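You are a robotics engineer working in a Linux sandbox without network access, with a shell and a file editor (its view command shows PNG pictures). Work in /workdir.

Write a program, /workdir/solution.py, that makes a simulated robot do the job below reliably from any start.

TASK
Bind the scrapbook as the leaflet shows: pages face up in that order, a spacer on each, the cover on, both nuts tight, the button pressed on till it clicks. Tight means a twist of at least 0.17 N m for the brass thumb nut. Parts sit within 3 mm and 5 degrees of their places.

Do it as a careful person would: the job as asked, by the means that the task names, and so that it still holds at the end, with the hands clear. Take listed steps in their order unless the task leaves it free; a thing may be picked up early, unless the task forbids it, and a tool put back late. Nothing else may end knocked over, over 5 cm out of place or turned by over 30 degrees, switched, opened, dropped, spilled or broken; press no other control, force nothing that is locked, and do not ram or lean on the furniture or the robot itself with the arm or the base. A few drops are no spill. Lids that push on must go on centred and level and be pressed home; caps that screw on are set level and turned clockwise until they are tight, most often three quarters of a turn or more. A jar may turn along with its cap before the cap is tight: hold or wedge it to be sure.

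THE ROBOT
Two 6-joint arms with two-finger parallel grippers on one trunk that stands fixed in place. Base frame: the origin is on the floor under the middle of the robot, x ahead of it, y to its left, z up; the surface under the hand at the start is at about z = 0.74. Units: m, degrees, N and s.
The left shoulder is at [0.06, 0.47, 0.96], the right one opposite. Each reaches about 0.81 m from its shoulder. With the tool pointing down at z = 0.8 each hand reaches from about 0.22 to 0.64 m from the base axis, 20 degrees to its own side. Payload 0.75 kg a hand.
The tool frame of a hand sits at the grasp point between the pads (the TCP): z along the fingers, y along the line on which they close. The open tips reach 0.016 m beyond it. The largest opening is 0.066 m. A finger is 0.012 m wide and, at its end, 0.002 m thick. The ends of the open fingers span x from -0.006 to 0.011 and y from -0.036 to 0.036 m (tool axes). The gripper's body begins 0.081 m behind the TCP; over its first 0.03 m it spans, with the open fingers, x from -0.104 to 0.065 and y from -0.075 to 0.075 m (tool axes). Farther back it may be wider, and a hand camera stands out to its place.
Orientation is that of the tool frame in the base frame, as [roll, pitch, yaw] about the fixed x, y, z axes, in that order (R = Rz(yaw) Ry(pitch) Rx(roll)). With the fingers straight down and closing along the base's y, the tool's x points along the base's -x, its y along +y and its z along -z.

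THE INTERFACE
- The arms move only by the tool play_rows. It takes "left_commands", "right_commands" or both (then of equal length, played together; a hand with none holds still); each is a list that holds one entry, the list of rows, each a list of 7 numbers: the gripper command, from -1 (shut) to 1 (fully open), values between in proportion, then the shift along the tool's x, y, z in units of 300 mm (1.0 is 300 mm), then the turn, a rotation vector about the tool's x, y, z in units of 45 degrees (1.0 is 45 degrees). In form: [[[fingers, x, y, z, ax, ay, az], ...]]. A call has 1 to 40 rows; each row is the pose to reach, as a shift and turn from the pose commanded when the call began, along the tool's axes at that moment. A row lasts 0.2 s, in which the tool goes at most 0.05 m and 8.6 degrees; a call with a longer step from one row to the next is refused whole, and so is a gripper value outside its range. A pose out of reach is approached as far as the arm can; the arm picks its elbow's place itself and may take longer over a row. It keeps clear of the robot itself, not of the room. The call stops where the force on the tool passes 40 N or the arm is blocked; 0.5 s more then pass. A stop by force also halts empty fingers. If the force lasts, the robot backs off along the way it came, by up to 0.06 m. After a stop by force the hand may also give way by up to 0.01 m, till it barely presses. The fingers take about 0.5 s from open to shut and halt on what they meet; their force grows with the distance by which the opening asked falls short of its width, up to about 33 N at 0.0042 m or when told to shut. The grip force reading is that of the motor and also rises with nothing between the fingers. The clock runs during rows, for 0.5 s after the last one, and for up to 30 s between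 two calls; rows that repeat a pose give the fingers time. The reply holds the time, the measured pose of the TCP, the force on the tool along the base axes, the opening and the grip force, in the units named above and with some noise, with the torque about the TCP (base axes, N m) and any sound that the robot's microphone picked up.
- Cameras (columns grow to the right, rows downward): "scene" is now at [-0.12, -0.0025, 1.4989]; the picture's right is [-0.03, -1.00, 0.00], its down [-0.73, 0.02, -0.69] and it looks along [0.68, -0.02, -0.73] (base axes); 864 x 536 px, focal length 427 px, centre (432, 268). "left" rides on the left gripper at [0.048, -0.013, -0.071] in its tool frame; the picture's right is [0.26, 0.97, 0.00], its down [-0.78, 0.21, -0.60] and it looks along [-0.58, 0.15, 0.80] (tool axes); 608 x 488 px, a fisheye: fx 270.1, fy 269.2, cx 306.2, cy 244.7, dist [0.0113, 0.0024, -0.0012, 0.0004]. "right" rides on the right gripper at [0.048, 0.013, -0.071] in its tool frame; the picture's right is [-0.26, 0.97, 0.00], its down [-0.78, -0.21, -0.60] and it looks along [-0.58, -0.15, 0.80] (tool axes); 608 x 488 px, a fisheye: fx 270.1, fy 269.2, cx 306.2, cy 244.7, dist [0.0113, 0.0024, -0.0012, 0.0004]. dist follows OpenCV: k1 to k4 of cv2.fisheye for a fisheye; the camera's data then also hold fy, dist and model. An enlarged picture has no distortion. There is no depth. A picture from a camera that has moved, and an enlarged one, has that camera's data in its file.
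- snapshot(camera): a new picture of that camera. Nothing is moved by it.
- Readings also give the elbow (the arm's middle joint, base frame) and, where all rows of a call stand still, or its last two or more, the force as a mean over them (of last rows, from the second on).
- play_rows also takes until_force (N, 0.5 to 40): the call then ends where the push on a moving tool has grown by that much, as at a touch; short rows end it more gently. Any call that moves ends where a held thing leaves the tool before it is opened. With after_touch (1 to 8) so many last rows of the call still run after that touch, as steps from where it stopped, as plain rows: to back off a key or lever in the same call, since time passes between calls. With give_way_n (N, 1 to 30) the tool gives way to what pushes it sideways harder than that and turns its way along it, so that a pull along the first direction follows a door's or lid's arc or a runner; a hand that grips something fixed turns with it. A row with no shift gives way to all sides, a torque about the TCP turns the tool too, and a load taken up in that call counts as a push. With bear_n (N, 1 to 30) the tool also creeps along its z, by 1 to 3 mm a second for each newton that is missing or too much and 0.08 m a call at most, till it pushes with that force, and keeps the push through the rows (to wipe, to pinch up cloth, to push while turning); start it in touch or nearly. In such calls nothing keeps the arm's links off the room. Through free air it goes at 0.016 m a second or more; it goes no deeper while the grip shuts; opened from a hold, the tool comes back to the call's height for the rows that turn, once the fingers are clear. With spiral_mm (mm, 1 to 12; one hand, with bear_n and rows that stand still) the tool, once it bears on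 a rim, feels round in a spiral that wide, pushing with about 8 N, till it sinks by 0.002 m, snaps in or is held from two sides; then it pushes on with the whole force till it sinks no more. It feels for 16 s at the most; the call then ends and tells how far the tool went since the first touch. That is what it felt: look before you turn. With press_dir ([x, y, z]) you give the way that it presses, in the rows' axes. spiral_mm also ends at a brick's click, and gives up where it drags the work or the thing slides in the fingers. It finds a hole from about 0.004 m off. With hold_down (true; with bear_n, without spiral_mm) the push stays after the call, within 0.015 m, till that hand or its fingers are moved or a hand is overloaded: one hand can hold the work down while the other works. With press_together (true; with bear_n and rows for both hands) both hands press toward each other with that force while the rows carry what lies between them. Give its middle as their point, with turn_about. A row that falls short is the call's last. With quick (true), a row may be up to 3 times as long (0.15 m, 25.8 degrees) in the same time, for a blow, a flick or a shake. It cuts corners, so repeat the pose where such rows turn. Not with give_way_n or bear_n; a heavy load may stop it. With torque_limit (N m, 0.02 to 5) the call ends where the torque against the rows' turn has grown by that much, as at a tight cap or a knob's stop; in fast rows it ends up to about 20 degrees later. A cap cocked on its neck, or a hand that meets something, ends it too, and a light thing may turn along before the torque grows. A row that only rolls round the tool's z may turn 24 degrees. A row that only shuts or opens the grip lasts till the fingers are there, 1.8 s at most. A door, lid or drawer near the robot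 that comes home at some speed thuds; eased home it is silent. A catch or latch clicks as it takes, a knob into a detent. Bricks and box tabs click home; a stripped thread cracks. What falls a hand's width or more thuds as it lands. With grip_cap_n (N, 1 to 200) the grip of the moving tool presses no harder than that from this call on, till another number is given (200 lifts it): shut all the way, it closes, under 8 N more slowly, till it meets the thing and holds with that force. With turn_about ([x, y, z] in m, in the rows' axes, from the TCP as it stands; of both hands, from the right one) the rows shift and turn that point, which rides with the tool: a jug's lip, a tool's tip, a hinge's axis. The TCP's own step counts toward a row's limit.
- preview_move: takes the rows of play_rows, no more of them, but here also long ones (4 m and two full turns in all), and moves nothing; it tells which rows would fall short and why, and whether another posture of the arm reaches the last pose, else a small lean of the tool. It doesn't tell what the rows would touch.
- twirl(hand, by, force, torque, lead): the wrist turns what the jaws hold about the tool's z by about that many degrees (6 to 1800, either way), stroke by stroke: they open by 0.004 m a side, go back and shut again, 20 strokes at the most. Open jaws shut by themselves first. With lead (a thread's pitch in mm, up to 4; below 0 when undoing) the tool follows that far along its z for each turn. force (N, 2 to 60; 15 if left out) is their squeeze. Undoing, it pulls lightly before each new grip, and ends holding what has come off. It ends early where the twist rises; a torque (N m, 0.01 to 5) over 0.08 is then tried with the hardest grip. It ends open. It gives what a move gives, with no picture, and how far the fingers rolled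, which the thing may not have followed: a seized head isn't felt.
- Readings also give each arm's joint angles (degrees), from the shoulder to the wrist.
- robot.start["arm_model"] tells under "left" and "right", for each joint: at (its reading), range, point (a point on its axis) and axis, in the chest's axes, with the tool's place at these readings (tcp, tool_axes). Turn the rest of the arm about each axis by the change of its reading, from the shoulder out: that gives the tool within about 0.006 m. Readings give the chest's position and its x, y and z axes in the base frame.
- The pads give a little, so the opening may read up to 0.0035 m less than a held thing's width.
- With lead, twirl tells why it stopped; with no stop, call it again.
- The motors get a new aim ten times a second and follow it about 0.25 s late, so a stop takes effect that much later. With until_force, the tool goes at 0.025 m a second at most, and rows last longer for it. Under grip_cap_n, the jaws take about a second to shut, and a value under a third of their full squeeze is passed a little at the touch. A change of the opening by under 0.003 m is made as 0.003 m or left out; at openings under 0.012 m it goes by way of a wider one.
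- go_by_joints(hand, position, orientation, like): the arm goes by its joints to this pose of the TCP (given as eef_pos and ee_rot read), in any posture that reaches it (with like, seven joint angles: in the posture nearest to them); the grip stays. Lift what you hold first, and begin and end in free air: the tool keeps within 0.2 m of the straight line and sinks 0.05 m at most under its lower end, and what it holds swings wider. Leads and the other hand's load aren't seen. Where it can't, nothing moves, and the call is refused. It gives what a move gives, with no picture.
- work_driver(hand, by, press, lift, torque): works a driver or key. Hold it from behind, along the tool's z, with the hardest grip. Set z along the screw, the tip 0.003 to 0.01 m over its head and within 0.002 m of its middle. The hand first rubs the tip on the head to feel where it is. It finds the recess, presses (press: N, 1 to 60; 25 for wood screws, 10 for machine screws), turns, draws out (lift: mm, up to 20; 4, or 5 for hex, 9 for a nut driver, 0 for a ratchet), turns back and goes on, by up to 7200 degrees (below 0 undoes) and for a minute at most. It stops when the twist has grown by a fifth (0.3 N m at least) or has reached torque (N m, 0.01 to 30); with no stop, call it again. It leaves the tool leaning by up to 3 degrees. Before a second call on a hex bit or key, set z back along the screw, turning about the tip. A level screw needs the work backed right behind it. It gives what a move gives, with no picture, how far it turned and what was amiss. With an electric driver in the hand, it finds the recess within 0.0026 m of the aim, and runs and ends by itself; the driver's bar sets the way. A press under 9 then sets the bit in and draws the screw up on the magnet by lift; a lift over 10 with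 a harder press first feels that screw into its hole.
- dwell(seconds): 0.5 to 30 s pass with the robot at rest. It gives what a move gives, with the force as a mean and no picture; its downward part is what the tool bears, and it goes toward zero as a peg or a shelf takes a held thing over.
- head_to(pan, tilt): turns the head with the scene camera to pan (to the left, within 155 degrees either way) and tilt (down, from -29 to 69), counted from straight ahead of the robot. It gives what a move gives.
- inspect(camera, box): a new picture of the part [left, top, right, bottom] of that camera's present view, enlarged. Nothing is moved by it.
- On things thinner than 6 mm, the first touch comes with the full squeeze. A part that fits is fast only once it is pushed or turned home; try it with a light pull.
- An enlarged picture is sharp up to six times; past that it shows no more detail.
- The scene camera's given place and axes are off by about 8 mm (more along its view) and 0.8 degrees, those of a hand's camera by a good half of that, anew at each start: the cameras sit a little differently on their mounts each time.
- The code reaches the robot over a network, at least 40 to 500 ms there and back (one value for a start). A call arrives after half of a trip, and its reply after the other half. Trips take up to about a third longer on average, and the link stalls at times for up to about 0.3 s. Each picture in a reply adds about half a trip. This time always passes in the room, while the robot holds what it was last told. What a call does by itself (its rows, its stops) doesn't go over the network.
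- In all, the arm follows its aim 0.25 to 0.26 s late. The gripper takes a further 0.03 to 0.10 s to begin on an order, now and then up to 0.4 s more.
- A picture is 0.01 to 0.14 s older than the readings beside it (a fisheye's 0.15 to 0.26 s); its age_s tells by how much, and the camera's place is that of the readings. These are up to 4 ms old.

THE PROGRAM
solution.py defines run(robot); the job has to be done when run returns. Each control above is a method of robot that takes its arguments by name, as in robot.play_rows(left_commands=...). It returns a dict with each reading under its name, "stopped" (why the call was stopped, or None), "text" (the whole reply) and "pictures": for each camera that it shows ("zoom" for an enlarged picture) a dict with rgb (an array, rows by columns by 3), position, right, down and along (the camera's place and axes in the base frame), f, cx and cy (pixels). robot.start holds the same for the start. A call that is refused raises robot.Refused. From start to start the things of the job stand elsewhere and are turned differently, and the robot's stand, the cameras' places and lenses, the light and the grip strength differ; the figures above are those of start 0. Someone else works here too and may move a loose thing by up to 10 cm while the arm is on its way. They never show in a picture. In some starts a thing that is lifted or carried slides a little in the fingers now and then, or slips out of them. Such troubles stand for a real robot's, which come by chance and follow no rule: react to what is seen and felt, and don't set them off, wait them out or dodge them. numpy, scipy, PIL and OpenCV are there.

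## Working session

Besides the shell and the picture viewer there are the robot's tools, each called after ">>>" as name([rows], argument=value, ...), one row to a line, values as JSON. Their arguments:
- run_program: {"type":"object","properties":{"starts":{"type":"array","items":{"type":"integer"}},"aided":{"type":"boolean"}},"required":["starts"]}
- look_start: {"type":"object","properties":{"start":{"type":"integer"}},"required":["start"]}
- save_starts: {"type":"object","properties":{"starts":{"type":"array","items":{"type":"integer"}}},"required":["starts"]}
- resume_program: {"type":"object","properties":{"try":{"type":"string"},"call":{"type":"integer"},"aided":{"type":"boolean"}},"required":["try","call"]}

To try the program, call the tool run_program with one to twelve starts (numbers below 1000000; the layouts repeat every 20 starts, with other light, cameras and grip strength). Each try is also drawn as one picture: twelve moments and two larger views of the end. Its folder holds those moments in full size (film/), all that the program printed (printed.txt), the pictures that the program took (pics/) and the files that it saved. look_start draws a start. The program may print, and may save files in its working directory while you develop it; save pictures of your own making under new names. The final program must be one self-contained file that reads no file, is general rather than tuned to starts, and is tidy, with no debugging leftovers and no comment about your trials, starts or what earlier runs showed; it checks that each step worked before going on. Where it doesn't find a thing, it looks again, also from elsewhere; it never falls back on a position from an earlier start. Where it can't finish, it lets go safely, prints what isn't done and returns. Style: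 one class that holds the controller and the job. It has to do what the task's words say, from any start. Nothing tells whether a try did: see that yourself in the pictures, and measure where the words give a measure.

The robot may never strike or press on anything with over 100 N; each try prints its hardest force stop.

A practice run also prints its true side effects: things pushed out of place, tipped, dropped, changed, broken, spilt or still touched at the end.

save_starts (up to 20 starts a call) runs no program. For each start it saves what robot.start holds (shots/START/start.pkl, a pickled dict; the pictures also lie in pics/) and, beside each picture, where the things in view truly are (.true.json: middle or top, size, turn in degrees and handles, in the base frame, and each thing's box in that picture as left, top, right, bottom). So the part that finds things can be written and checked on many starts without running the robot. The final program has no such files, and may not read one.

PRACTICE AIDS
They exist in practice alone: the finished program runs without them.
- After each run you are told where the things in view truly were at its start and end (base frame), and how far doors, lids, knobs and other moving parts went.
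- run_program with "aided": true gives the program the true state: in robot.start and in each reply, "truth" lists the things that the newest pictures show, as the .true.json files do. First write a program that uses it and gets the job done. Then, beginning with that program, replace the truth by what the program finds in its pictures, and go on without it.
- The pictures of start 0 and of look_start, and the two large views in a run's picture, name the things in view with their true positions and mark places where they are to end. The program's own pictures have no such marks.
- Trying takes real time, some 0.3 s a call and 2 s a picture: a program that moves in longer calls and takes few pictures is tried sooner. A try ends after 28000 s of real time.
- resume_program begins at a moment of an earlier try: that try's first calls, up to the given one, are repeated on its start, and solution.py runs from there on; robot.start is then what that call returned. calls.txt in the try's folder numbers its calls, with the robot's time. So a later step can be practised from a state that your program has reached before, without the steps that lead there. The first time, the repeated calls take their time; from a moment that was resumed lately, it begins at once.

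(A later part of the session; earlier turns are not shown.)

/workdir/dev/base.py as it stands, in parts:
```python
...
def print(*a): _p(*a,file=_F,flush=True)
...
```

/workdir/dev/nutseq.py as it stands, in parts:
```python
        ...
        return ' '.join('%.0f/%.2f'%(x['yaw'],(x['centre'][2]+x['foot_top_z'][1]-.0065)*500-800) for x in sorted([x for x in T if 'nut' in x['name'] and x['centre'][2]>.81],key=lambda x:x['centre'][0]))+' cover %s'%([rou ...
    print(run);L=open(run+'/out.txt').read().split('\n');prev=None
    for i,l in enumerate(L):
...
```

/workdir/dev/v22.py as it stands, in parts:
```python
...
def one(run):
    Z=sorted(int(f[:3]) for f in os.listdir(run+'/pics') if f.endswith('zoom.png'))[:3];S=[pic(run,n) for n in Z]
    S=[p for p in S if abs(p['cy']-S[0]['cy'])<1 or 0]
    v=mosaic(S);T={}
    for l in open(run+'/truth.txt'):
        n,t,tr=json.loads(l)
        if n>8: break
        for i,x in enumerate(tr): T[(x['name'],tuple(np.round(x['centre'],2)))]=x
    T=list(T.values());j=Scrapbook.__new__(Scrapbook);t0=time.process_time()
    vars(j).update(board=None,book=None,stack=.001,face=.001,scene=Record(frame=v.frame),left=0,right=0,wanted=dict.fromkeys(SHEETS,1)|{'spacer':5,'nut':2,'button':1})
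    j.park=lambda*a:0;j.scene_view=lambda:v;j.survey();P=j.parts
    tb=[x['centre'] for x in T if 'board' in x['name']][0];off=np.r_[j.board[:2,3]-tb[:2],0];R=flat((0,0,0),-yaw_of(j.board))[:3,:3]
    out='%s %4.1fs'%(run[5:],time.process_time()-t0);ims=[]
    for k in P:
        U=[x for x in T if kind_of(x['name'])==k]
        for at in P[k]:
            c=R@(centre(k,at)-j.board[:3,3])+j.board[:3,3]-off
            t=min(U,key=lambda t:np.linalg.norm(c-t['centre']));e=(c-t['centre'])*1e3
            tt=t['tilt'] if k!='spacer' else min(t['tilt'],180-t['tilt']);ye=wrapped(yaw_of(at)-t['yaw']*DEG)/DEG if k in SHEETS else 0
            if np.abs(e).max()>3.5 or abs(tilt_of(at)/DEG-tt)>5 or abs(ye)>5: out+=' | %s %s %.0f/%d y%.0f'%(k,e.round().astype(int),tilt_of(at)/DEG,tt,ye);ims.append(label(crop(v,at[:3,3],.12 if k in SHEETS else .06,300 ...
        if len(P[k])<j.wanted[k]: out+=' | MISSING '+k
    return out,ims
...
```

```bash
cd /workdir; cat > dev/seq.py <<'E'
"""log lines merged with the truth of some things: seq.py RUN lo hi name..."""
import sys,json,re,bisect
run,lo,hi=sys.argv[1],int(sys.argv[2]),int(sys.argv[3]);names=sys.argv[4:]
TR={n:(t,T) for n,t,T in map(json.loads,open(run+'/truth.txt'))};L={}
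for l in open(run+'/out.txt'):
    m=re.match(r'\s*(?:STOP |HEARD |DROP )?(\d+)\s',l)
    if m and 'behind' not in l: L.setdefault(int(m[1]),[]).append(re.sub(r'(\.\d)\d+',r'\1',re.sub(r'\s+',' ',l)).replace('play_rows stopped in','').split('; the comm')[0][:110])
last=None
for n in range(lo,hi+1):
    s=''
    if n in TR: s=' '.join('%s%s y%d t%d'%(k[:3],[round(v*1e3) for v in x['centre']],x['yaw'],x['tilt']) for k in names for x in sorted(TR[n][1],key=lambda x:x['centre'][0]) if k in x['name'] and (k not in('nut','spacer') or x['centre'][2]>.78))
    if n in L or (s and s!=last): print(n,s if s!=last else '','|',' / '.join(x.replace(str(n),'',1) for x in L.get(n,[])))
    last=s or last
E
python3 dev/seq.py runs/038_start106 600 628 nut "front cover" | cut -c1-250; python3 dev/seq.py runs/038_start102 697 753 nut "front cover" | cut -c1-250
```

```text
600 fro[495, 164, 814] y-90 t1 | 
601 nut[466, 226, 872] y108 t1 fro[495, 164, 814] y-90 t1 | 
602  |  held nut sh 0.8 n 30 at [465. 227.1 879.7] d [0.5 0. 0.4] [-0. -0.1 -0. ] 
603 nut[466, 224, 839] y108 t0 fro[495, 164, 814] y-90 t1 |  settled l miss [-0.2 -0.5 1.6] [-0.1 0.1 0.1] F [ 1. -0. 2.] gap 22.4 D 478 
605  |  held nut sh 0.9 n 31 at [464.9 226.1 846.3] d [-0. -0. 0.1] [-0. -0.1 -0. ] 
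606 nut[466, 224, 825] y108 t0 fro[495, 164, 814] y-90 t1 | DROP  row 0 of 8 
608 nut[466, 224, 825] y108 t0 fro[495, 163, 814] y-90 t1 | 
609 nut[466, 224, 825] y108 t0 fro[496, 164, 814] y-90 t1 | 
612  |  at tips l miss [-1.3 0.4 -9.1] [ 0.4 0.9 -0.1] F [ 2. 1. 17.] gap 22.4 D 475 
613 nut[467, 224, 825] y107 t0 fro[496, 164, 814] y-90 t1 | 
614 nut[467, 224, 825] y106 t0 fro[496, 164, 814] y-90 t1 | 
615  |  threaded l miss [-3.3 1.3 -2.9] [ 1. 1.9 -0.3] F [-1. 2. 24.] gap 22.4 D 472 
616  |  held nut sh 0.9 n 29 at [465.5 225.9 833. ] d [-2.3 1.5 -2. ] [ 0. 0.1 -0. ] 
617 nut[465, 194, 817] y71 t35 fro[429, 247, 843] y95 t35 |  stroke [468.9 226.3 832.6] 161.9 [ 0. 2. 14.7] 35.3 
618 nut[424, 252, 826] y18 t7 fro[417, 319, 820] y69 t7 |  stroke [460.1 225.4 820.2] 167.7 [ 3.1 -1.9 0.6] 33.8 
619 nut[421, 251, 826] y15 t7 fro[418, 318, 820] y66 t7 |  stroke [459.1 226.5 820. ] 167.6 [ 2.2 -1.6 0.7] 33.8 
620 nut[419, 250, 826] y13 t7 fro[419, 317, 820] y64 t7 |  stroke [458.8 226.9 820.6] 167.9 [ 2.9 -3. -0.7] 33.8 
621  |  stroke [458.3 226.3 821.7] 167.5 [ 2.2 -1.4 -1.5] 33.8 
622  |  stroke [457.6 227.1 823.2] 167.8 [ 2.5 -1.1 -1.8] 33.8 
623  |  stroke [457.3 226.8 825. ] 167.7 [ 3.5 -2.8 -2.2] 33.8 
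624  |  stroke [456.9 227.3 826.7] 167.7 [ 4. -3.1 -2.5] 33.8 
625  |  stroke [457.7 227.9 828.9] 167.7 [ 3.3 -2.5 -3.3] 33.8 
626  |  stroke [457.5 227.1 831.6] 167.7 [ 5.6 -3. -1.3] 33.8 
697 nut[479, 220, 819] y95 t0 fro[509, 160, 815] y-90 t0 | 
698 nut[479, 220, 819] y95 t0 nut[535, 221, 874] y163 t0 fro[509, 160, 815] y-90 t0 | 
699  |  held nut sh 0.9 n 35 at [542.4 216.3 881.3] d [-0.1 0.1 0.5] [-0.1 -0.1 0. ] 
700 nut[479, 220, 819] y95 t0 nut[537, 221, 841] y163 t0 fro[509, 160, 815] y-90 t0 | 
701 nut[479, 220, 819] y95 t0 nut[539, 221, 825] y160 t0 fro[509, 160, 815] y-90 t0 | DROP  row 2 of 10  /  settled l miss [0.2 0.7 0.2] [ 0.4 -0.2 0.3] F [ 2. -1. 3.] gap 0.0 D 549 
702  |  LOST nut [548.6 214.8 852.3] 
706  |  survey t 1246 [457.1 156.9] -0.3 gr0 re0 bl0 ye0 pi0 co0 sp0 nu1 bu1  /  choose nut [ 0. 0. inf] 
711  |  sight nut sh 0.9 n 59 at [486.1 216.7 827.7] d [ 7.2 3.4 -7.8] [ 2.1 -4.3 0. ] 
714  |  sight nut sh 0.9 n 60 at [486.2 216.7 827.3] d [ 0.1 -0. -0.4] [0.3 0. 0. ] 
718  |  lowered l miss [-0.2 0.6 -0.1] [-0. 0. -0.1] F [ 2. -0. 3.] gap 37.6 D 480 
720 nut[471, 223, 826] y101 t3 nut[531, 230, 830] y166 t3 fro[506, 167, 819] y-84 t3 | 
721 nut[539, 228, 868] y99 t34 nut[591, 215, 840] y143 t34 fro[542, 167, 841] y-108 t34 | 
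722  |  held nut sh 0.4 n 15 at [549. 221.8 878.3] d [ 2.5 -1.6 0.1] [-0. 0. 0.] 
723 nut[546, 232, 841] y102 t15 nut[596, 200, 831] y127 t15 fro[536, 167, 830] y-122 t15 | 
724 nut[546, 231, 841] y104 t14 nut[594, 195, 832] y123 t14 fro[533, 166, 829] y-126 t14 | 
725 nut[547, 230, 839] y104 t12 nut[593, 191, 832] y119 t12 fro[529, 166, 828] y-130 t12 | 
726 nut[545, 227, 841] y103 t14 nut[590, 188, 832] y119 t14 fro[526, 164, 829] y-131 t14 | 
727 nut[541, 223, 847] y101 t21 nut[588, 188, 832] y122 t21 fro[525, 159, 831] y-128 t21 | 
728 nut[540, 221, 850] y102 t24 nut[587, 188, 831] y123 t24 fro[525, 158, 832] y-126 t24 | 
729 nut[539, 228, 837] y106 t10 nut[583, 187, 832] y116 t10 fro[517, 165, 825] y-134 t10 |  settled l miss [-1.5 -6.4 6.6] [-0.1 0.2 -0.4] F [ 3. 10. 13.] gap 22.6 D 545 
730 nut[539, 229, 836] y106 t9 nut[582, 187, 832] y115 t9 fro[517, 166, 825] y-134 t9 | 
731  |  SLID nut sh 0.9 n 33 at [548.2 223.2 841.9] d [-0.7 0.3 1.7] [4.8 3.4 0. ] 
732 nut[540, 227, 838] y104 t11 nut[583, 185, 833] y115 t11 fro[518, 165, 826] y-134 t11 | 
733 nut[540, 224, 843] y104 t16 nut[584, 183, 833] y116 t16 fro[519, 161, 829] y-133 t16 | 
734 nut[539, 221, 847] y105 t17 nut[583, 181, 835] y117 t17 fro[518, 159, 831] y-133 t17 | 
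735 nut[538, 223, 844] y105 t16 nut[582, 183, 833] y117 t16 fro[517, 161, 829] y-133 t16 | 
736 nut[537, 222, 845] y105 t16 nut[581, 183, 834] y117 t16 fro[517, 160, 830] y-133 t16 |  settled l miss [-0.2 0.2 -1.1] [ 0.4 -0. -0.1] F [ 6. 10. 10.] gap 22.9 D 530 
737 nut[537, 223, 844] y105 t16 nut[581, 182, 834] y117 t16 fro[516, 160, 830] y-133 t16 | 
738  |  SLID nut sh 0.7 n 26 at [547.8 215.9 848.4] d [ 0.1 -0.2 -0.3] [ 3.8 5.3 -0. ] 
739 nut[538, 223, 843] y106 t14 nut[580, 181, 835] y115 t14 fro[515, 161, 829] y-135 t14 |  settled l miss [-0.2 -0.1 0.3] [-0.2 0. -0.1] F [ 6. 10. 10.] gap 22.9 D 508 
740 nut[537, 223, 843] y106 t14 nut[580, 181, 835] y115 t14 fro[515, 161, 829] y-135 t14 | 
741  |  SLID nut sh 0.7 n 26 at [547.6 216.3 847.6] d [-0. -0. 0.2] [2.2 2.3 0. ] 
742 nut[540, 225, 839] y106 t12 nut[581, 182, 833] y114 t12 fro[516, 163, 827] y-136 t12 | 
743 nut[541, 226, 836] y106 t9 nut[581, 182, 832] y112 t9 fro[515, 165, 825] y-138 t9 | 
744 nut[541, 227, 834] y107 t8 nut[581, 182, 832] y111 t8 fro[515, 166, 824] y-139 t8 |  at tips l miss [-3.4 -4.5 -7.2] [-2.3 -2. -0.6] F [ 4. 14. 10.] gap 22.8 D 507 
745 nut[541, 229, 830] y106 t5 nut[580, 183, 831] y110 t5 fro[514, 168, 821] y-140 t5 | 
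746 nut[542, 229, 830] y106 t5 nut[580, 182, 831] y109 t5 fro[514, 168, 821] y-141 t5 | 
747 nut[543, 229, 829] y106 t4 nut[581, 182, 831] y109 t4 fro[514, 168, 821] y-141 t4 | 
748 nut[544, 229, 828] y106 t4 nut[581, 181, 831] y108 t4 fro[515, 169, 821] y-142 t4 | 
749 nut[545, 229, 827] y107 t3 nut[582, 181, 830] y107 t3 fro[515, 169, 820] y-142 t3 |  threaded l miss [-7.9 -6.2 -0.7] [-2. -0.7 -1.3] F [ 9. 16. 20.] gap 22.6 D 504 
750  |  held nut sh 0.8 n 28 at [553.4 223.3 833.3] d [-2.1 1.4 0.7] [-0. -0.2 -0. ] 
751 nut[519, 182, 822] y73 t1 nut[544, 128, 828] y95 t1 fro[476, 130, 818] y-155 t0 |  STOP   row 7 (left hand): the torque grew by the amount asked /  stroke [528.6 170.7 834.6] -35.5 [-1.1 1.6 0.8] 22.5 
752 nut[520, 184, 820] y73 t3 nut[546, 130, 826] y95 t3 fro[478, 131, 819] y-155 t3 | 
```

```bash
cd /workdir; ls; wc -l src/*.py; cat src/45_finish.py
```

```text
dev
lay.py
m.py
pics
runs
shots
solution.py
src
start0
  158 src/00_geom.py
   52 src/05_parts.py
  189 src/10_edges.py
  339 src/15_find.py
   18 src/17_leaflet.py
   63 src/20_calib.py
  147 src/25_plan.py
  264 src/30_control.py
  395 src/40_job.py
  171 src/45_finish.py
    4 src/50_run.py
 1800 total

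    # ------------------------------------------------------------ the nuts and the button

    def straddle(self, seat, pad, depth=BITE):
        """Brings the left hand's fingers round the part in that seat, that far from the wrist's axis and down its side."""
        arm = self.left
        heading = np.arctan2(*(seat[:2, 3] - arm.base[:2, 3])[::-1])
        goal = hand_down(seat[:3, 3] + (0, 0, TIP - depth), heading + 30 * DEG) @ pose((-pad, 0, 0))
        self.come_over(arm, goal)
        arm.opening = LOOSE
        self.settle(arm, shifted(goal, z=0.028))
        self.lower(arm, goal)
        self.play((arm, [(shifted(arm.aim, z=SLACK), 0.004)]), hold=0)
        self.trace('straddle', arm, goal)

    def sag(self, seat):
        """By how much the left hand's fingers are too low for a nut in that seat."""
        return seat[2, 3] + TIP - BITE - self.tool(self.left)[2, 3]

    def run_down(self, seat):
        """Spins the nut between the fingers down its thread, stroke by stroke, till it bears on the cover.

        The fingers stay off the cover, as they would press the stack together.
        """
        arm, parts = self.left, np.linspace(0, 1, 15)
        for stroke in range(10):
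            turn, rise = min(arm.q[5] + ROLL, 2 * ROLL), np.clip(0.7 * self.sag(seat), -0.001, 0.0025) * (stroke > 0)
            forth = [(0, 0.002 - rise, turn * part) for part in (0, *parts, 1)]
            back = [(LOOSE, -rise, turn - 2 * ROLL * part) for part in parts]
            rows = [[2 * opening / OPEN - 1, *map(float, np.array([0, 0, push, 0, 0, roll]) / ROW)] for opening, push, roll in forth + back]
            self.note(self.robot.play_rows(left_commands=[rows], torque_limit=0.15))
            self.trace('stroke', self.tool(arm)[:3, 3] * 1e3, arm.q[5] / DEG, arm.force, arm.gap * 1e3)
            arm.aim = arm.read if self.reply['stopped'] else arm.aim @ pose((0, 0, -rise), (0, 0, turn - 2 * ROLL))
            if self.reply['stopped']:
                break
        self.let_go(arm, LOOSE)

    def tighten(self, seat):
        """Turns the nut between the fingers on in small steps. Gives the twist of each, less the wrist's own friction."""
        arm, pad = self.left, pose((PAD / 2, 0, 0))

        def twist_after(turn):
            self.play((arm, [(arm.aim @ turn, 1)]), hold=1)
            return -np.dot(self.reply['left_moment'], arm.read[:3, 2])
        friction = np.mean([twist_after(pose((0, 0, -np.clip(self.sag(seat), 0, 0.002)), (0, 0, 3 * DEG))) for _ in range(3)])
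        self.set_grip(arm, 0)
        twists = [0.0]
        while len(twists) < 20 and twists[-1] < FIRM and arm.gap > NUT[0] - 0.006:
            twists.append(twist_after(pad @ pose(turn=(0, 0, 4 * DEG)) @ inverse(pad)) - friction)
        self.trace('tighten', friction * 1e3, np.array(twists) * 1e3, 'sag', self.sag(seat) * 1e3)
        self.let_go(arm, LOOSE)
        return twists

    def make_tight(self, seat):
        """Tightens the nut over that seat, running it down while it turns easily. True if it was tight from the outset."""
        for attempt in range(7):
            self.straddle(seat, 0.75 * PAD)
            twists = self.tighten(seat)
            if max(twists[-FACET:]) > TIGHT:
                return attempt == 0 and max(twists[:FACET]) > TIGHT
            self.straddle(seat, NUT_PAD)
            self.run_down(seat)
        raise Unfinished('a nut does not get tight')

    def screw_on(self):
        """Screws a nut onto each post. As each presses the stack together under the other, both are tried till they hold."""
        seats = [self.book @ pose((SPINE, y, self.stack + NUT[1])) for y in (-HOLE_OFFSET, HOLE_OFFSET)]
        for seat in seats:
            self.bring('nut', turned(seat), POST_TOP - self.stack, 0.006)
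            self.wanted['nut'] -= 1
            if not self.left.load:
                self.straddle(seat, NUT_PAD)
            self.run_down(seat)
            self.make_tight(seat)
            if not self.in_place('nut', seat):
                self.faults.append('a nut is tight but is not seen to sit on the cover')
        if not any(all([self.make_tight(seat) for seat in seats]) for _ in range(4)):
            self.faults.append('the nuts do not stay tight')

    def find_stud(self):
        """The pose of the stud's top. The cover has some play on the posts."""
        arm, cover = self.left, self.book @ pose((0, 0, self.stack))
        self.come_over(arm, hand_down(carry(cover, STUD) - (0, 0, 0.025)))
        self.play((arm, []))
        view = self.hand_view(arm)
        found = fit(view, MODELS['cover'], cover, spread_of(1.5, 1, 0.5, 1))
        self.trace('sight', view, 'cover', cover, found)
        stud = (found.at if found.share > 0.55 else cover) @ pose(STUD)
        found = fit(view, MODELS['stud'], stud, spread_of(0.7, 0.3, 0.1, 0), 100)
        self.trace('sight', view, 'stud', stud, found)
        return pose((found.at if found.share > 0.55 else stud)[:3, 3])

    def clicked(self):
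        return 'snap' in self.heard or 'click' in self.heard

    def press_down(self):
        """Presses straight down with the left hand till something clicks, or as hard as is safe."""
        arm, start = self.left, self.tool(self.left)
        for _ in range(20):
            steer = np.clip(0.7 * self.miss(arm, start, (0, 0, TIP))[0][:2], -0.0015, 0.0015)
            if self.clicked() or arm.force[2] > 33 or not self.play((arm, [(shifted(arm.aim, *steer, -0.003), 0.003)]), hold=1):
                break
            self.trace('press', arm, start, (0, 0, TIP))
        self.play((arm, [(self.aim_at(arm, arm.q), 0.006)]), hold=0)

    def press_button(self):
        """Sets the button on its stud and presses it home. One that does not click is taken off and set anew."""
        arm, self.heard = self.left, ''
        for _ in range(3):
            self.put_back(arm)
            seat = self.bring('button', turned(shifted(self.find_stud(), z=BUTTON[1] - STUD[2])), STUD[2], 0.005)
            if not arm.load:
                self.straddle(seat, PAD, 0.005)
                self.set_grip(arm, 0)
            self.press_down()
            if self.clicked() or not arm.load:
                break
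        self.let_go(arm, BUTTON[0] + 0.010)
        self.wanted['button'] -= 1
        if not self.clicked():
            self.faults.append('the button does not click')
        elif not self.in_place('button', seat):
            self.faults.append('the button clicked but is not seen to sit on the cover')

    # ------------------------------------------------------------ the job

    def prepare(self):
        """Looks everything over and slides the board to where the left hand reaches the posts from straight above."""
        self.park(self.left, self.right)
        self.aim_head()
        view = self.survey()
        self.home = self.board[:2, 3].copy()
        self.order = self.read_leaflet(view)
        self.risers = [inverse(self.board) @ at for name in SHEETS for at in self.parts[name]]
        self.calibrate_arms()
        self.gather()
        self.slide_board(0, max(self.home[0] - 0.045, shoulder(self.left)[0] + 0.375))
        self.slide_board(1, 0.15)
        self.locate_book()

    def assemble(self):
        for page in self.order:
            self.stack_up(page)
            self.stack_up('spacer')
        self.stack_up('cover')
        self.screw_on()
        self.press_button()

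    def clear_up(self):
        """Lays down what a hand still holds and slides the board back to where it was."""
        for arm in self.arms.values():
            self.put_back(arm)
        if self.home is not None:
            self.park(self.left, self.right)
            for axis in (1, 0):
                self.slide_board(axis, self.home[axis])

    def attempt(self, *stages):
        try:
            for stage in stages:
                stage()
        except (Unfinished, self.robot.Refused) as trouble:
            self.faults.append(str(trouble))

    def bind(self):
        self.attempt(self.prepare, self.assemble)
        self.attempt(self.clear_up)
        self.attempt(lambda: self.park(self.left, self.right))
        missing = [f'{count} {NAMES[kind]}' for kind, count in self.wanted.items() if count]
        self.faults += ['not fitted: ' + ', '.join(missing)] * bool(missing)
        print('Not done: ' + '; '.join(self.faults) + '.' if self.faults else 'The scrapbook is bound.')
```

```bash
cd /workdir; cat src/40_job.py
```

```text
    # ------------------------------------------------------------ taking and laying down

    def boxes(self, but=None):
        """What a hand or a part must keep clear of. The board and the table are set a little lower than they are."""
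        def standing(x, size, height):
            return self.book @ pose((x, 0, height / 2 - 0.003)), (*size, height + 0.004)
        parts = [(kind, at) for kind, poses in self.parts.items() for at in poses if at is not but]
        sheets = [at for kind, at in parts if kind in SHEETS] + [self.book @ pose((0, 0, self.face))] * (self.face > SHEET[2])
        boxes = [STAND, (pose((0.5, 0, TABLE_TOP - 0.053)), (1, 2, 0.1)), (self.board @ pose((0, 0, -0.0085)), BOARD),
                 standing(0, (0.162, 0.122), 0.001), standing(0, SHEET[:2], self.face),
                 standing(SPINE, SPACER[1::-1], self.stack), standing(SPINE, (0.006, 2 * HOLE_OFFSET + 0.006), POST_TOP)]
        boxes += [(self.board @ pose((*peg, 0.004)), (0.005, 0.005, 0.008)) for peg in PEGS]
        return boxes + [box_of(*part) for part in parts] + [(at @ DECORATION[0], DECORATION[1]) for at in sheets]

    def sight(self, view, kind, at):
        """The pose of a part that should lie about there, or None."""
        near = {'spacer': spread_of(2.5, 2, 1.5, 2)} | dict.fromkeys(ROUND, spread_of(3, 0.7, 0.7, 0))
        found = fit(view, MODELS[kind], at, near.get(kind, spread_of(2.5, 1.5, 1, 2)))
        if found.share < 0.75 or tilt_of(at) > 6 * DEG:
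            guesses = [at @ pose(turn=(roll * DEG, 0, 0)) for roll in ((0, -12, 12) if kind == 'spacer' else (0,))]
            other = best_fit(view, MODELS[kind], guesses, spread_of(4, 5, 7, 3 * (kind not in ROUND)), 100)
            found = other if other.share > max(0.7, found.share + 0.06) else found
        self.trace('sight', view, kind, at, found)
        return found.at if found.share > 0.6 and found.count > 30 else None

    def come_over(self, arm, goal):
        """Brings the open hand to a little above the goal, with the other hand out of the way."""
        self.park(self.right if arm is self.left else self.left)
        arm.opening = OPEN
        self.travel(arm, shifted(goal, z=0.065), hold=0)

    def reach_for(self, grasp, kind, at):
        """Brings the open fingers down round the part, checking its place on the way. Gives its pose, or None."""
        arm = grasp.arm
        self.come_over(arm, at @ grasp.grip)
        for _ in range(4):
            planned = at @ grasp.grip
            off = self.settle(arm, shifted(planned, z=0.028), within=0.001 if kind == 'nut' else 0.0015)
            self.play((arm, []), hold=0)
            at = self.sight(self.hand_view(arm), kind, at)
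            if at is None:
                return None
            at = levelled(at)
            change = twist_of(inverse(planned) @ at @ grasp.grip)
            if off < 0.003 and np.linalg.norm(change[:2]) < 0.002 and np.linalg.norm(change[3:]) < 2.5 * DEG:
                self.set_grip(arm, grasp.opening)
                short = self.lower(arm, at @ grasp.grip)
                self.trace('lowered', arm, at @ grasp.grip)
                if short < 0.003:
                    return at
                self.let_go(arm, grasp.opening)
                break
        return None

    def take(self, grasp, kind, listed):
        """Picks the part up. False where it is not there or did not come along."""
        arm, at = grasp.arm, self.reach_for(grasp, kind, listed)
        if at is None:
            return False
        held = inverse(self.tool(arm)) @ at
        self.set_grip(arm, 0)
        if -0.006 < arm.gap - WIDTHS[kind] < 0.004:
            self.play((arm, [(shifted(arm.aim, z=0.03), 0.01)]), hold=0)
            if arm.gap > EMPTY:
                self.parts[kind] = [other for other in self.parts[kind] if other is not listed]
                arm.load = Record(kind=kind, held=shifted(held, y=-(held @ grasp.grip)[1, 3]), source=at)
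                return True
        self.trace('missed', kind, arm.gap * 1e3)
        self.let_go(arm, grasp.opening)
        return False

    def let_go(self, arm, opening):
        arm.load = None
        self.set_grip(arm, opening)
        self.play((arm, [(shifted(arm.aim, z=0.03), 0.01), (shifted(arm.aim, z=0.06), 0.02)]), hold=0)

    def check_load(self, arm):
        """Looks how the part sits in the hand now. False if it has slipped out."""
        if self.slipped(arm):
            self.trace('LOST', arm.load.kind, self.tool(arm)[:3, 3] * 1e3)
            arm.load = None
            return False
        view, tool, load = self.hand_view(arm), self.tool(arm), arm.load
        free = (1, 1, 1, 0.4, 0.4, 0) if load.kind in ROUND else 1
        near, far = (fit(view, MODELS[load.kind], tool @ load.held, spread * free, 80)
                     for spread in (spread_of(1.5, 0.8, 0.7, 1.2), spread_of(4, 4, 6, 6)))
        found = far if far.share > near.share + 0.08 else near
        self.trace('held' if found is near else 'SLID', view, load.kind, tool @ load.held, found)
        if found.share > 0.65 and found.count > 25:
            load.held = inverse(tool) @ found.at
        return True

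    @staticmethod
    def carrying(arm, at):
        """The tool pose that puts the held part there, and the point in the tool frame that has to be exact."""
        return at @ inverse(arm.load.held), carry(arm.load.held, HOLES[arm.load.kind])

    def free_place(self, grasp, kind, listed, anywhere, shun=None):
        """Where the part can be laid with that grasp so that the left hand gets it best, or None.

        A place that the left hand does not reach counts only if it may go anywhere. A sheet may go on free risers.
        """
        size, rest = BOXES[kind][0], rest_for(kind, grasp.grip)
        level = [flat((x, y, 0), yaw * DEG) @ rest for x in np.arange(-0.12, 0.121, 0.01)
                 for y in np.arange(-0.39, 0.391, 0.01) for yaw in range(0, 360, 30)]
        raised = [flat(riser[:3, 3], yaw * DEG) for riser in self.risers for yaw in range(0, 360, 30) if kind in SHEETS]
        places = self.board @ np.array(level + raised)
        if shun is not None:
            places = places[np.linalg.norm(places[:, :2, 3] - shun, axis=1) > ROOM]
        cost = strain(grasp.arm, places @ grasp.grip)
        places, cost = places[cost < np.inf], cost[cost < np.inf]
        taking = np.min([strain(self.left, places @ grip) + price + HOP * (not final)
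                         for final in (True, False) for grip, price in grasps(kind, final)], axis=0)
        cost += 3 * stretch(self.left, places) + np.minimum(taking, 2 if anywhere else np.inf)
        margin = {'spacer': (0.012, 0.03), 'nut': (0.03, 0.03), 'button': (0.03, 0.03)}.get(kind, (0.012, 0.012))
        outline, hand = grid(*np.add(size[:2], margin), count=21), carry(grasp.grip, hand_points(WIDTHS[kind] + 0.01))
        boxes = self.boxes(but=listed)
        risers = [(self.board @ riser @ pose((0, 0, -0.008)), RISERS) for riser in self.risers]
        for at in places[np.argsort(cost)[:np.isfinite(cost).sum()]]:
            below = carry(flat((*at[:2, 3], BOARD_TOP + 0.001), yaw_of(at)), outline)
            on_risers = at[2, 3] > BOARD_TOP + rest[2, 3] + 0.003
            if (over(self.board, BOARD, corners_of(box_of(kind, at)), 0.012).all()
                    and clearance(below, boxes[3:] + risers * (not on_risers)) > 0 and clearance(carry(at, hand), boxes) > 0.002):
                return at
        return None

    def lay_down(self, arm, at):
        """Lays the held part at that place. False if it was lost on the way."""
        kind = arm.load.kind
        self.travel(arm, self.carrying(arm, shifted(at, z=0.065))[0])
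        if not self.check_load(arm):
            return False
        self.settle(arm, *self.carrying(arm, shifted(at, z=0.028)), within=0.002)
        self.lower(arm, *self.carrying(arm, shifted(at, z=0.001)))
        self.trace('laid', arm, *self.carrying(arm, shifted(at, z=0.001)))
        kept = not self.slipped(arm)
        self.let_go(arm, WIDTHS[kind] + 0.01)
        self.parts[kind].append(at)
        return kept

    def put_back(self, arm):
        """Lays down what the hand holds, if anything: on a free place or else where it came from."""
        if arm.load:
            place = self.free_place(Record(arm=arm, grip=inverse(arm.load.held)), arm.load.kind, None, True)
            self.lay_down(arm, arm.load.source if place is None else place)

    def choose(self, kind, poses, seats=()):
        """The best grasp on one of these parts, counting the hops that it leaves to do, and that part's pose."""
        setting = min((price + 2 * strain(self.left, seat @ grip) for grip, price in grasps(kind, True) for seat in seats), default=0)
        ways = [(self.left, seats, -setting)] * bool(seats) + [(self.left, (), HOP), (self.right, (), 2 * HOP)]
        choices = [(best_grasp(arm, kind, at, self.boxes(but=at), targets), at, hops) for at in poses for arm, targets, hops in ways]
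        self.trace('choose', kind, np.array([choice[0].cost for choice in choices]))
        return min(choices, key=lambda choice: choice[0].cost + choice[2] - 20 * choice[1][1, 3])[:2]

    def topple(self, at):
        """Takes a spacer that stands on edge by its top, tilts it towards the board's middle and lets it fall flat."""
        way = at[:3, 2] * (1, 1, 0) * np.sign(at[:3, 2] @ (self.board - at)[:3, 3])
        above = flat(at[:3, 3] + (0, 0, 0.004), np.arctan2(at[1, 0], at[0, 0]))
        grasp = min((best_grasp(arm, 'spacer', above, self.boxes(but=at)) for arm in self.arms.values()), key=lambda grasp: grasp.cost)
        if grasp.cost == np.inf:
            return
        grasp.grip = inverse(at) @ above @ grasp.grip
        arm, at = grasp.arm, self.reach_for(grasp, 'spacer', at)
        if at is not None:
            self.set_grip(arm, 0)
            foot = at[:3, 3] - (0, 0, SPACER[1] / 2)
            tilted = pose(foot + (0, 0, 0.004), np.cross((0, 0, 1), way) * 35 * DEG) @ pose(-foot) @ self.tool(arm)
            self.play((arm, [(shifted(arm.aim, z=0.025), 0.01), (self.aim_for(arm, shifted(tilted, z=0.025)), 0.01)]))
            self.lower(arm, tilted)
            self.trace('tilted', arm, tilted)
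            self.let_go(arm, 0.022)

    def improve(self, kind, at, anywhere=False):
        """Lays a part that lies too far or awkwardly somewhere better. False where the parts must be sought anew.

        Where there is no grasp on it or no room for it, the small part that is most in the way goes first.
        """
        if kind == 'spacer' and tilt_of(at) > 60 * DEG:
            self.topple(at)
            return False
        spot = PASSING if self.choose(kind, [at])[0].cost < np.inf else at[:2, 3]
        others = [(np.linalg.norm(other[:2, 3] - spot), name, other) for name, other in self.small_parts() if other is not at]
        moves = [(kind, at, anywhere or tilt_of(at) > UPSET, None)]
        moves += [(name, other, True, spot) for distance, name, other in sorted(others, key=lambda other: other[0]) if distance < ROOM]
        for kind, at, anywhere, shun in moves:
            grasp = self.choose(kind, [at])[0]
            place = self.free_place(grasp, kind, at, anywhere, shun) if grasp.cost < np.inf else None
            if place is not None:
                self.trace('hop', kind, grasp.arm.hand, at[:3, 3] * 1e3, place[:3, 3] * 1e3)
                return self.take(grasp, kind, at) and self.lay_down(grasp.arm, place) and tilt_of(place) < DEG
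        return False

    def small_parts(self):
        return [(kind, at) for kind in ('spacer', *ROUND) for at in self.parts[kind]]

    def fetch(self, kind, seats):
        """Gets a part into the left hand, fit for one of the seats. Gives that seat."""
        for _ in range(12):
            if not self.parts[kind]:
                self.seek(kind)
            grasp, at = self.choose(kind, self.parts[kind], seats)
            if grasp.seats and grasp.cost < np.inf:
                if self.take(grasp, kind, at):
                    return min(seats, key=lambda seat: strain(self.left, seat @ grasp.grip))
            elif self.improve(kind, at):
                continue
            self.survey()
        raise Unfinished(f'the {NAMES[kind]} could not be picked up')

    # ------------------------------------------------------------ the board

    def touch_end(self, arm):
        """Brings the shut fingers, their flat backs upright, down beside the board's end. Gives their pose in touch."""
        boxes, gap = self.boxes()[3:], 0.008
        tools = [self.board @ hand_down((x, arm.side * (BOARD[1] / 2 + gap), 0.005 - BOARD[2]), -arm.side * np.pi / 2, 10 * DEG)
                 @ pose((0, 0, -TIP)) for x in sorted(np.arange(-0.1, 0.11, 0.005), key=abs)]
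        tool = max(tools, key=lambda tool: min(0.015, clearance(carry(tool, hand_points(0)), boxes)))
        arm.opening = 0
        self.travel(arm, shifted(tool, z=0.07), hold=0)
        for away in (0, 0.005, 0.010):
            self.settle(arm, shifted(tool, y=arm.side * away, z=0.035), within=0.002)
            if self.lower(arm, shifted(tool, y=arm.side * away)) < 0.003:
                return shifted(tool, y=-arm.side * gap)
            self.play((arm, [(shifted(arm.aim, z=0.05), 0.02)]), hold=0)
        raise Unfinished('the fingers do not get down beside the board')

    def leave_end(self, arm):
        slack = self.aim_at(arm, arm.q)
        away = shifted(slack, y=arm.side * 0.012)
        self.play((arm, [(slack, 0.01), (away, 0.006), (shifted(away, z=0.08), 0.02)]), hold=0)

    def loaded_aim(self, arm, goal, stride):
        """The aim for a stride towards the goal under the present load, which keeps the joints off their aims."""
        shift, turn = self.miss(arm, goal, (0, 0, TIP))
        tip = carry(self.tool(arm), (0, 0, TIP))
        ahead = pose(tip + np.clip(shift * (0.7, 1, 0.4), -stride, stride), 0.5 * turn) @ pose(-tip) @ self.tool(arm)
        return chain(arm, readings_for(arm, ahead, arm.q) + solve(arm, arm.aim, arm.q) - arm.q)[0]

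    def push_board(self, distance):
        """Pushes the board along y with the hand at the end that it moves away from."""
        arm = self.right if distance > 0 else self.left
        goal = shifted(self.touch_end(arm), y=distance)
        for _ in range(int(abs(distance) / 0.02) + 8):
            if self.miss(arm, goal, (0, 0, TIP))[0][1] * np.sign(distance) < 0.004:
                break
            self.play((arm, [(self.loaded_aim(arm, goal, 0.025), 0.005)]), hold=0)
            self.trace('push', arm, goal, (0, 0, TIP))
        self.leave_end(arm)

    def draw_board(self, distance):
        """Moves the board along x, pinched by its ends between the two hands. Pushing forward, they tend to sink."""
        arms = self.left, self.right
        goals = [shifted(self.touch_end(arm), x=distance) for arm in arms]
        for stride in range(int(abs(distance) / 0.015) + 8):
            misses = [self.miss(arm, goal, (0, 0, TIP))[0] for arm, goal in zip(arms, goals)]
            if max(miss[0] * np.sign(distance) for miss in misses) < 0.005:
                break
            paths = []
            for arm, miss in zip(arms, misses):
                pinch = -arm.side * 0.03 - (arm.aim[1, 3] - self.aim_at(arm, arm.q)[1, 3])
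                pinched = shifted(arm.aim, y=pinch)
                rise = np.clip(miss[2] - 0.001, -0.003, 0.003) + 0.005 * (stride == 0 and distance > 0)
                paths.append((arm, [(pinched, 0.005), (shifted(pinched, x=np.clip(miss[0], -0.018, 0.018), z=rise), 0.003)]))
            self.play(*paths, hold=0)
            for arm, goal in zip(arms, goals):
                self.trace('draw', arm, goal, (0, 0, TIP))
        self.play(*[(arm, [(self.aim_at(arm, arm.q), 0.006)]) for arm in arms], hold=0)
        for arm in arms:
            self.leave_end(arm)

    def slide_board(self, axis, place):
        """Slides the board, with all that lies on it, along x or y till its middle is about there."""
        for _ in range(3):
            distance = place - self.board[axis, 3]
            if abs(distance) < (0.015, 0.025)[axis]:
                break
            (self.draw_board, self.push_board)[axis](distance)
            self.book = None
            self.survey()

    def gather(self):
        """Lays what lies beside the board or on its very edge further in, so that it comes along with the board."""
        for _ in range(10):
            astray = [(self.choose(kind, [at])[0].cost if tilt_of(at) < 25 * DEG else np.inf, kind, at)
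                      for kind, at in self.small_parts() if not over(self.board, np.subtract(BOARD, (0.024, 0.05, 0)), at[:3, 3])]
            if not astray:
                break
            cost, kind, at = min(astray, key=lambda part: part[0])
            if cost == np.inf and 0 < -BOARD[0] / 2 - (inverse(self.board) @ at)[0, 3] < 0.025:
                self.slide_board(0, self.board[0, 3] + 0.03)
            elif not self.improve(kind, at, anywhere=True):
                self.survey()

    # ------------------------------------------------------------ the stack

    def locate_book(self):
        """Measures the back cover and its posts closely, with the left hand's camera from several sides."""
        arm, found, spine = self.left, [], self.book @ pose((SPINE, 0, 0))
        model = np.vstack([posts_model(0.002), prism(oblong(*SHEET[:2]), 0, 0, 0.006, foot=False)])
        arm.opening = OPEN
        for x, y, lean in BOOK_LOOKOUTS:
            self.travel(arm, self.book @ hand_down((x, y, POST_TOP + 0.045), np.pi / 2, lean * DEG))
            view = self.hand_view(arm)
            seen = fit(view, model, self.book, spread_of(2, 1, 0.3, 1), 100)
            self.trace('posts', view, model, self.book, seen)
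            if seen.share > 0.7:
                found.append(twist_of(inverse(spine) @ seen.at @ pose((SPINE, 0, 0))))
        if len(found) < 2:
            raise Unfinished('the back cover with its posts is not to be seen')
        self.book = spine @ step(np.median(found, axis=0) * (1, 1, 1, 0, 0, 1)) @ pose((-SPINE, 0, 0))

    def hover(self, at):
        """Settles the part in the left hand at that pose, however it sits in the fingers. False if it is lost."""
        arm = self.left
        self.travel(arm, self.carrying(arm, shifted(at, z=0.035))[0])
        for attempt in range(4):
            before = self.carrying(arm, at)[1]
            if not self.check_load(arm):
                return False
            if attempt and np.linalg.norm((self.carrying(arm, at)[1] - before)[:2]) < 0.0007:
                break
            self.settle(arm, *self.carrying(arm, at), within=0.0006)
            self.trace('settled', arm, *self.carrying(arm, at))
            self.play((arm, []), hold=0)
        return True

    def slip_over(self, tips, depth):
        """Lowers the held part by that depth over the pins, whose tips it meets at the given pose. False if it won't go."""
        arm = self.left
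        for x, y in SEARCH:
            aimed = shifted(tips, x, y)
            if not self.hover(shifted(aimed, z=0.010)):
                break
            self.lower(arm, *self.carrying(arm, shifted(aimed, z=0.002)))
            goal, holes = self.carrying(arm, shifted(aimed, z=-depth))
            self.trace('at tips', arm, goal, holes)
            short = self.lower(arm, goal, holes, stride=0.005, play=0.0005)
            self.trace('threaded', arm, goal, holes)
            if not self.check_load(arm):
                break
            if short < 0.003 and abs((self.tool(arm)[:3, :3] @ (self.carrying(arm, aimed)[1] - holes))[2]) < 0.003:
                return True
            self.play((arm, [(shifted(arm.aim, z=0.03), 0.005)]), hold=0)
        return False

    def in_place(self, kind, at):
        """Whether the left hand's camera shows the part at that pose on the book."""
        arm = self.left
        arm.opening = OPEN
        for x, lean in ((0.0, 0), (-0.03, 15)):
            self.travel(arm, hand_down((at[0, 3] + x, at[1, 3], TRAVEL), 0, lean * DEG))
            view = self.hand_view(arm)
            found = self.sight(view, kind, at)
            if (found is not None and (kind not in SHEETS or has_colour(balanced(view, self.board, 1), kind, found))
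                    and np.linalg.norm(carry(found, HOLES[kind]) - carry(at, HOLES[kind])) < 0.004
                    and np.linalg.norm(twist_of(inverse(at) @ found)[3:]) < 5 * DEG):
                return True
        return False

    def bring(self, kind, seats, pins, depth):
        """Gets a part that deep onto pins that stand that high over its seats. Gives the seat that it is over.

        The hand still holds it then, unless it has slipped out and fallen into place.
        """
        for _ in range(6):
            seat = self.fetch(kind, seats)
            if self.slip_over(shifted(seat, z=pins), depth):
                return seat
            self.put_back(self.left)
            self.survey()
            if len(self.parts[kind]) < self.wanted[kind] and self.in_place(kind, shifted(seat, z=(pins - depth) * (kind in ROUND))):
                return seat
        raise Unfinished(f'the {NAMES[kind]} does not go on')

    def stack_up(self, kind):
        """Threads the next sheet or spacer onto the posts and leaves it on the stack."""
        arm, top = self.left, self.book @ pose((0, 0, self.stack))
        seats = [top @ flat((SPINE, 0, SPACER[2] / 2), yaw) for yaw in (-np.pi / 2, np.pi / 2)] if kind == 'spacer' else [top @ pose((0, 0, SHEET[2]))]
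        for _ in range(3):
            seat = self.bring(kind, seats, POST_TOP - self.stack, 0.009)
            if arm.load:
                self.lower(arm, *self.carrying(arm, shifted(seat, z=0.001)), play=0.001)
                self.trace('seated', arm, *self.carrying(arm, shifted(seat, z=0.001)))
                self.let_go(arm, WIDTHS[kind] + 0.012)
            if self.in_place(kind, seat):
                break
            self.survey()
            if len(self.parts[kind]) < self.wanted[kind]:
                break
        else:
            raise Unfinished(f'the {NAMES[kind]} does not stay on the posts')
        self.stack += SPACER[2] if kind == 'spacer' else SHEET[2]
        self.face = self.face if kind == 'spacer' else self.stack
        self.wanted[kind] -= 1
```

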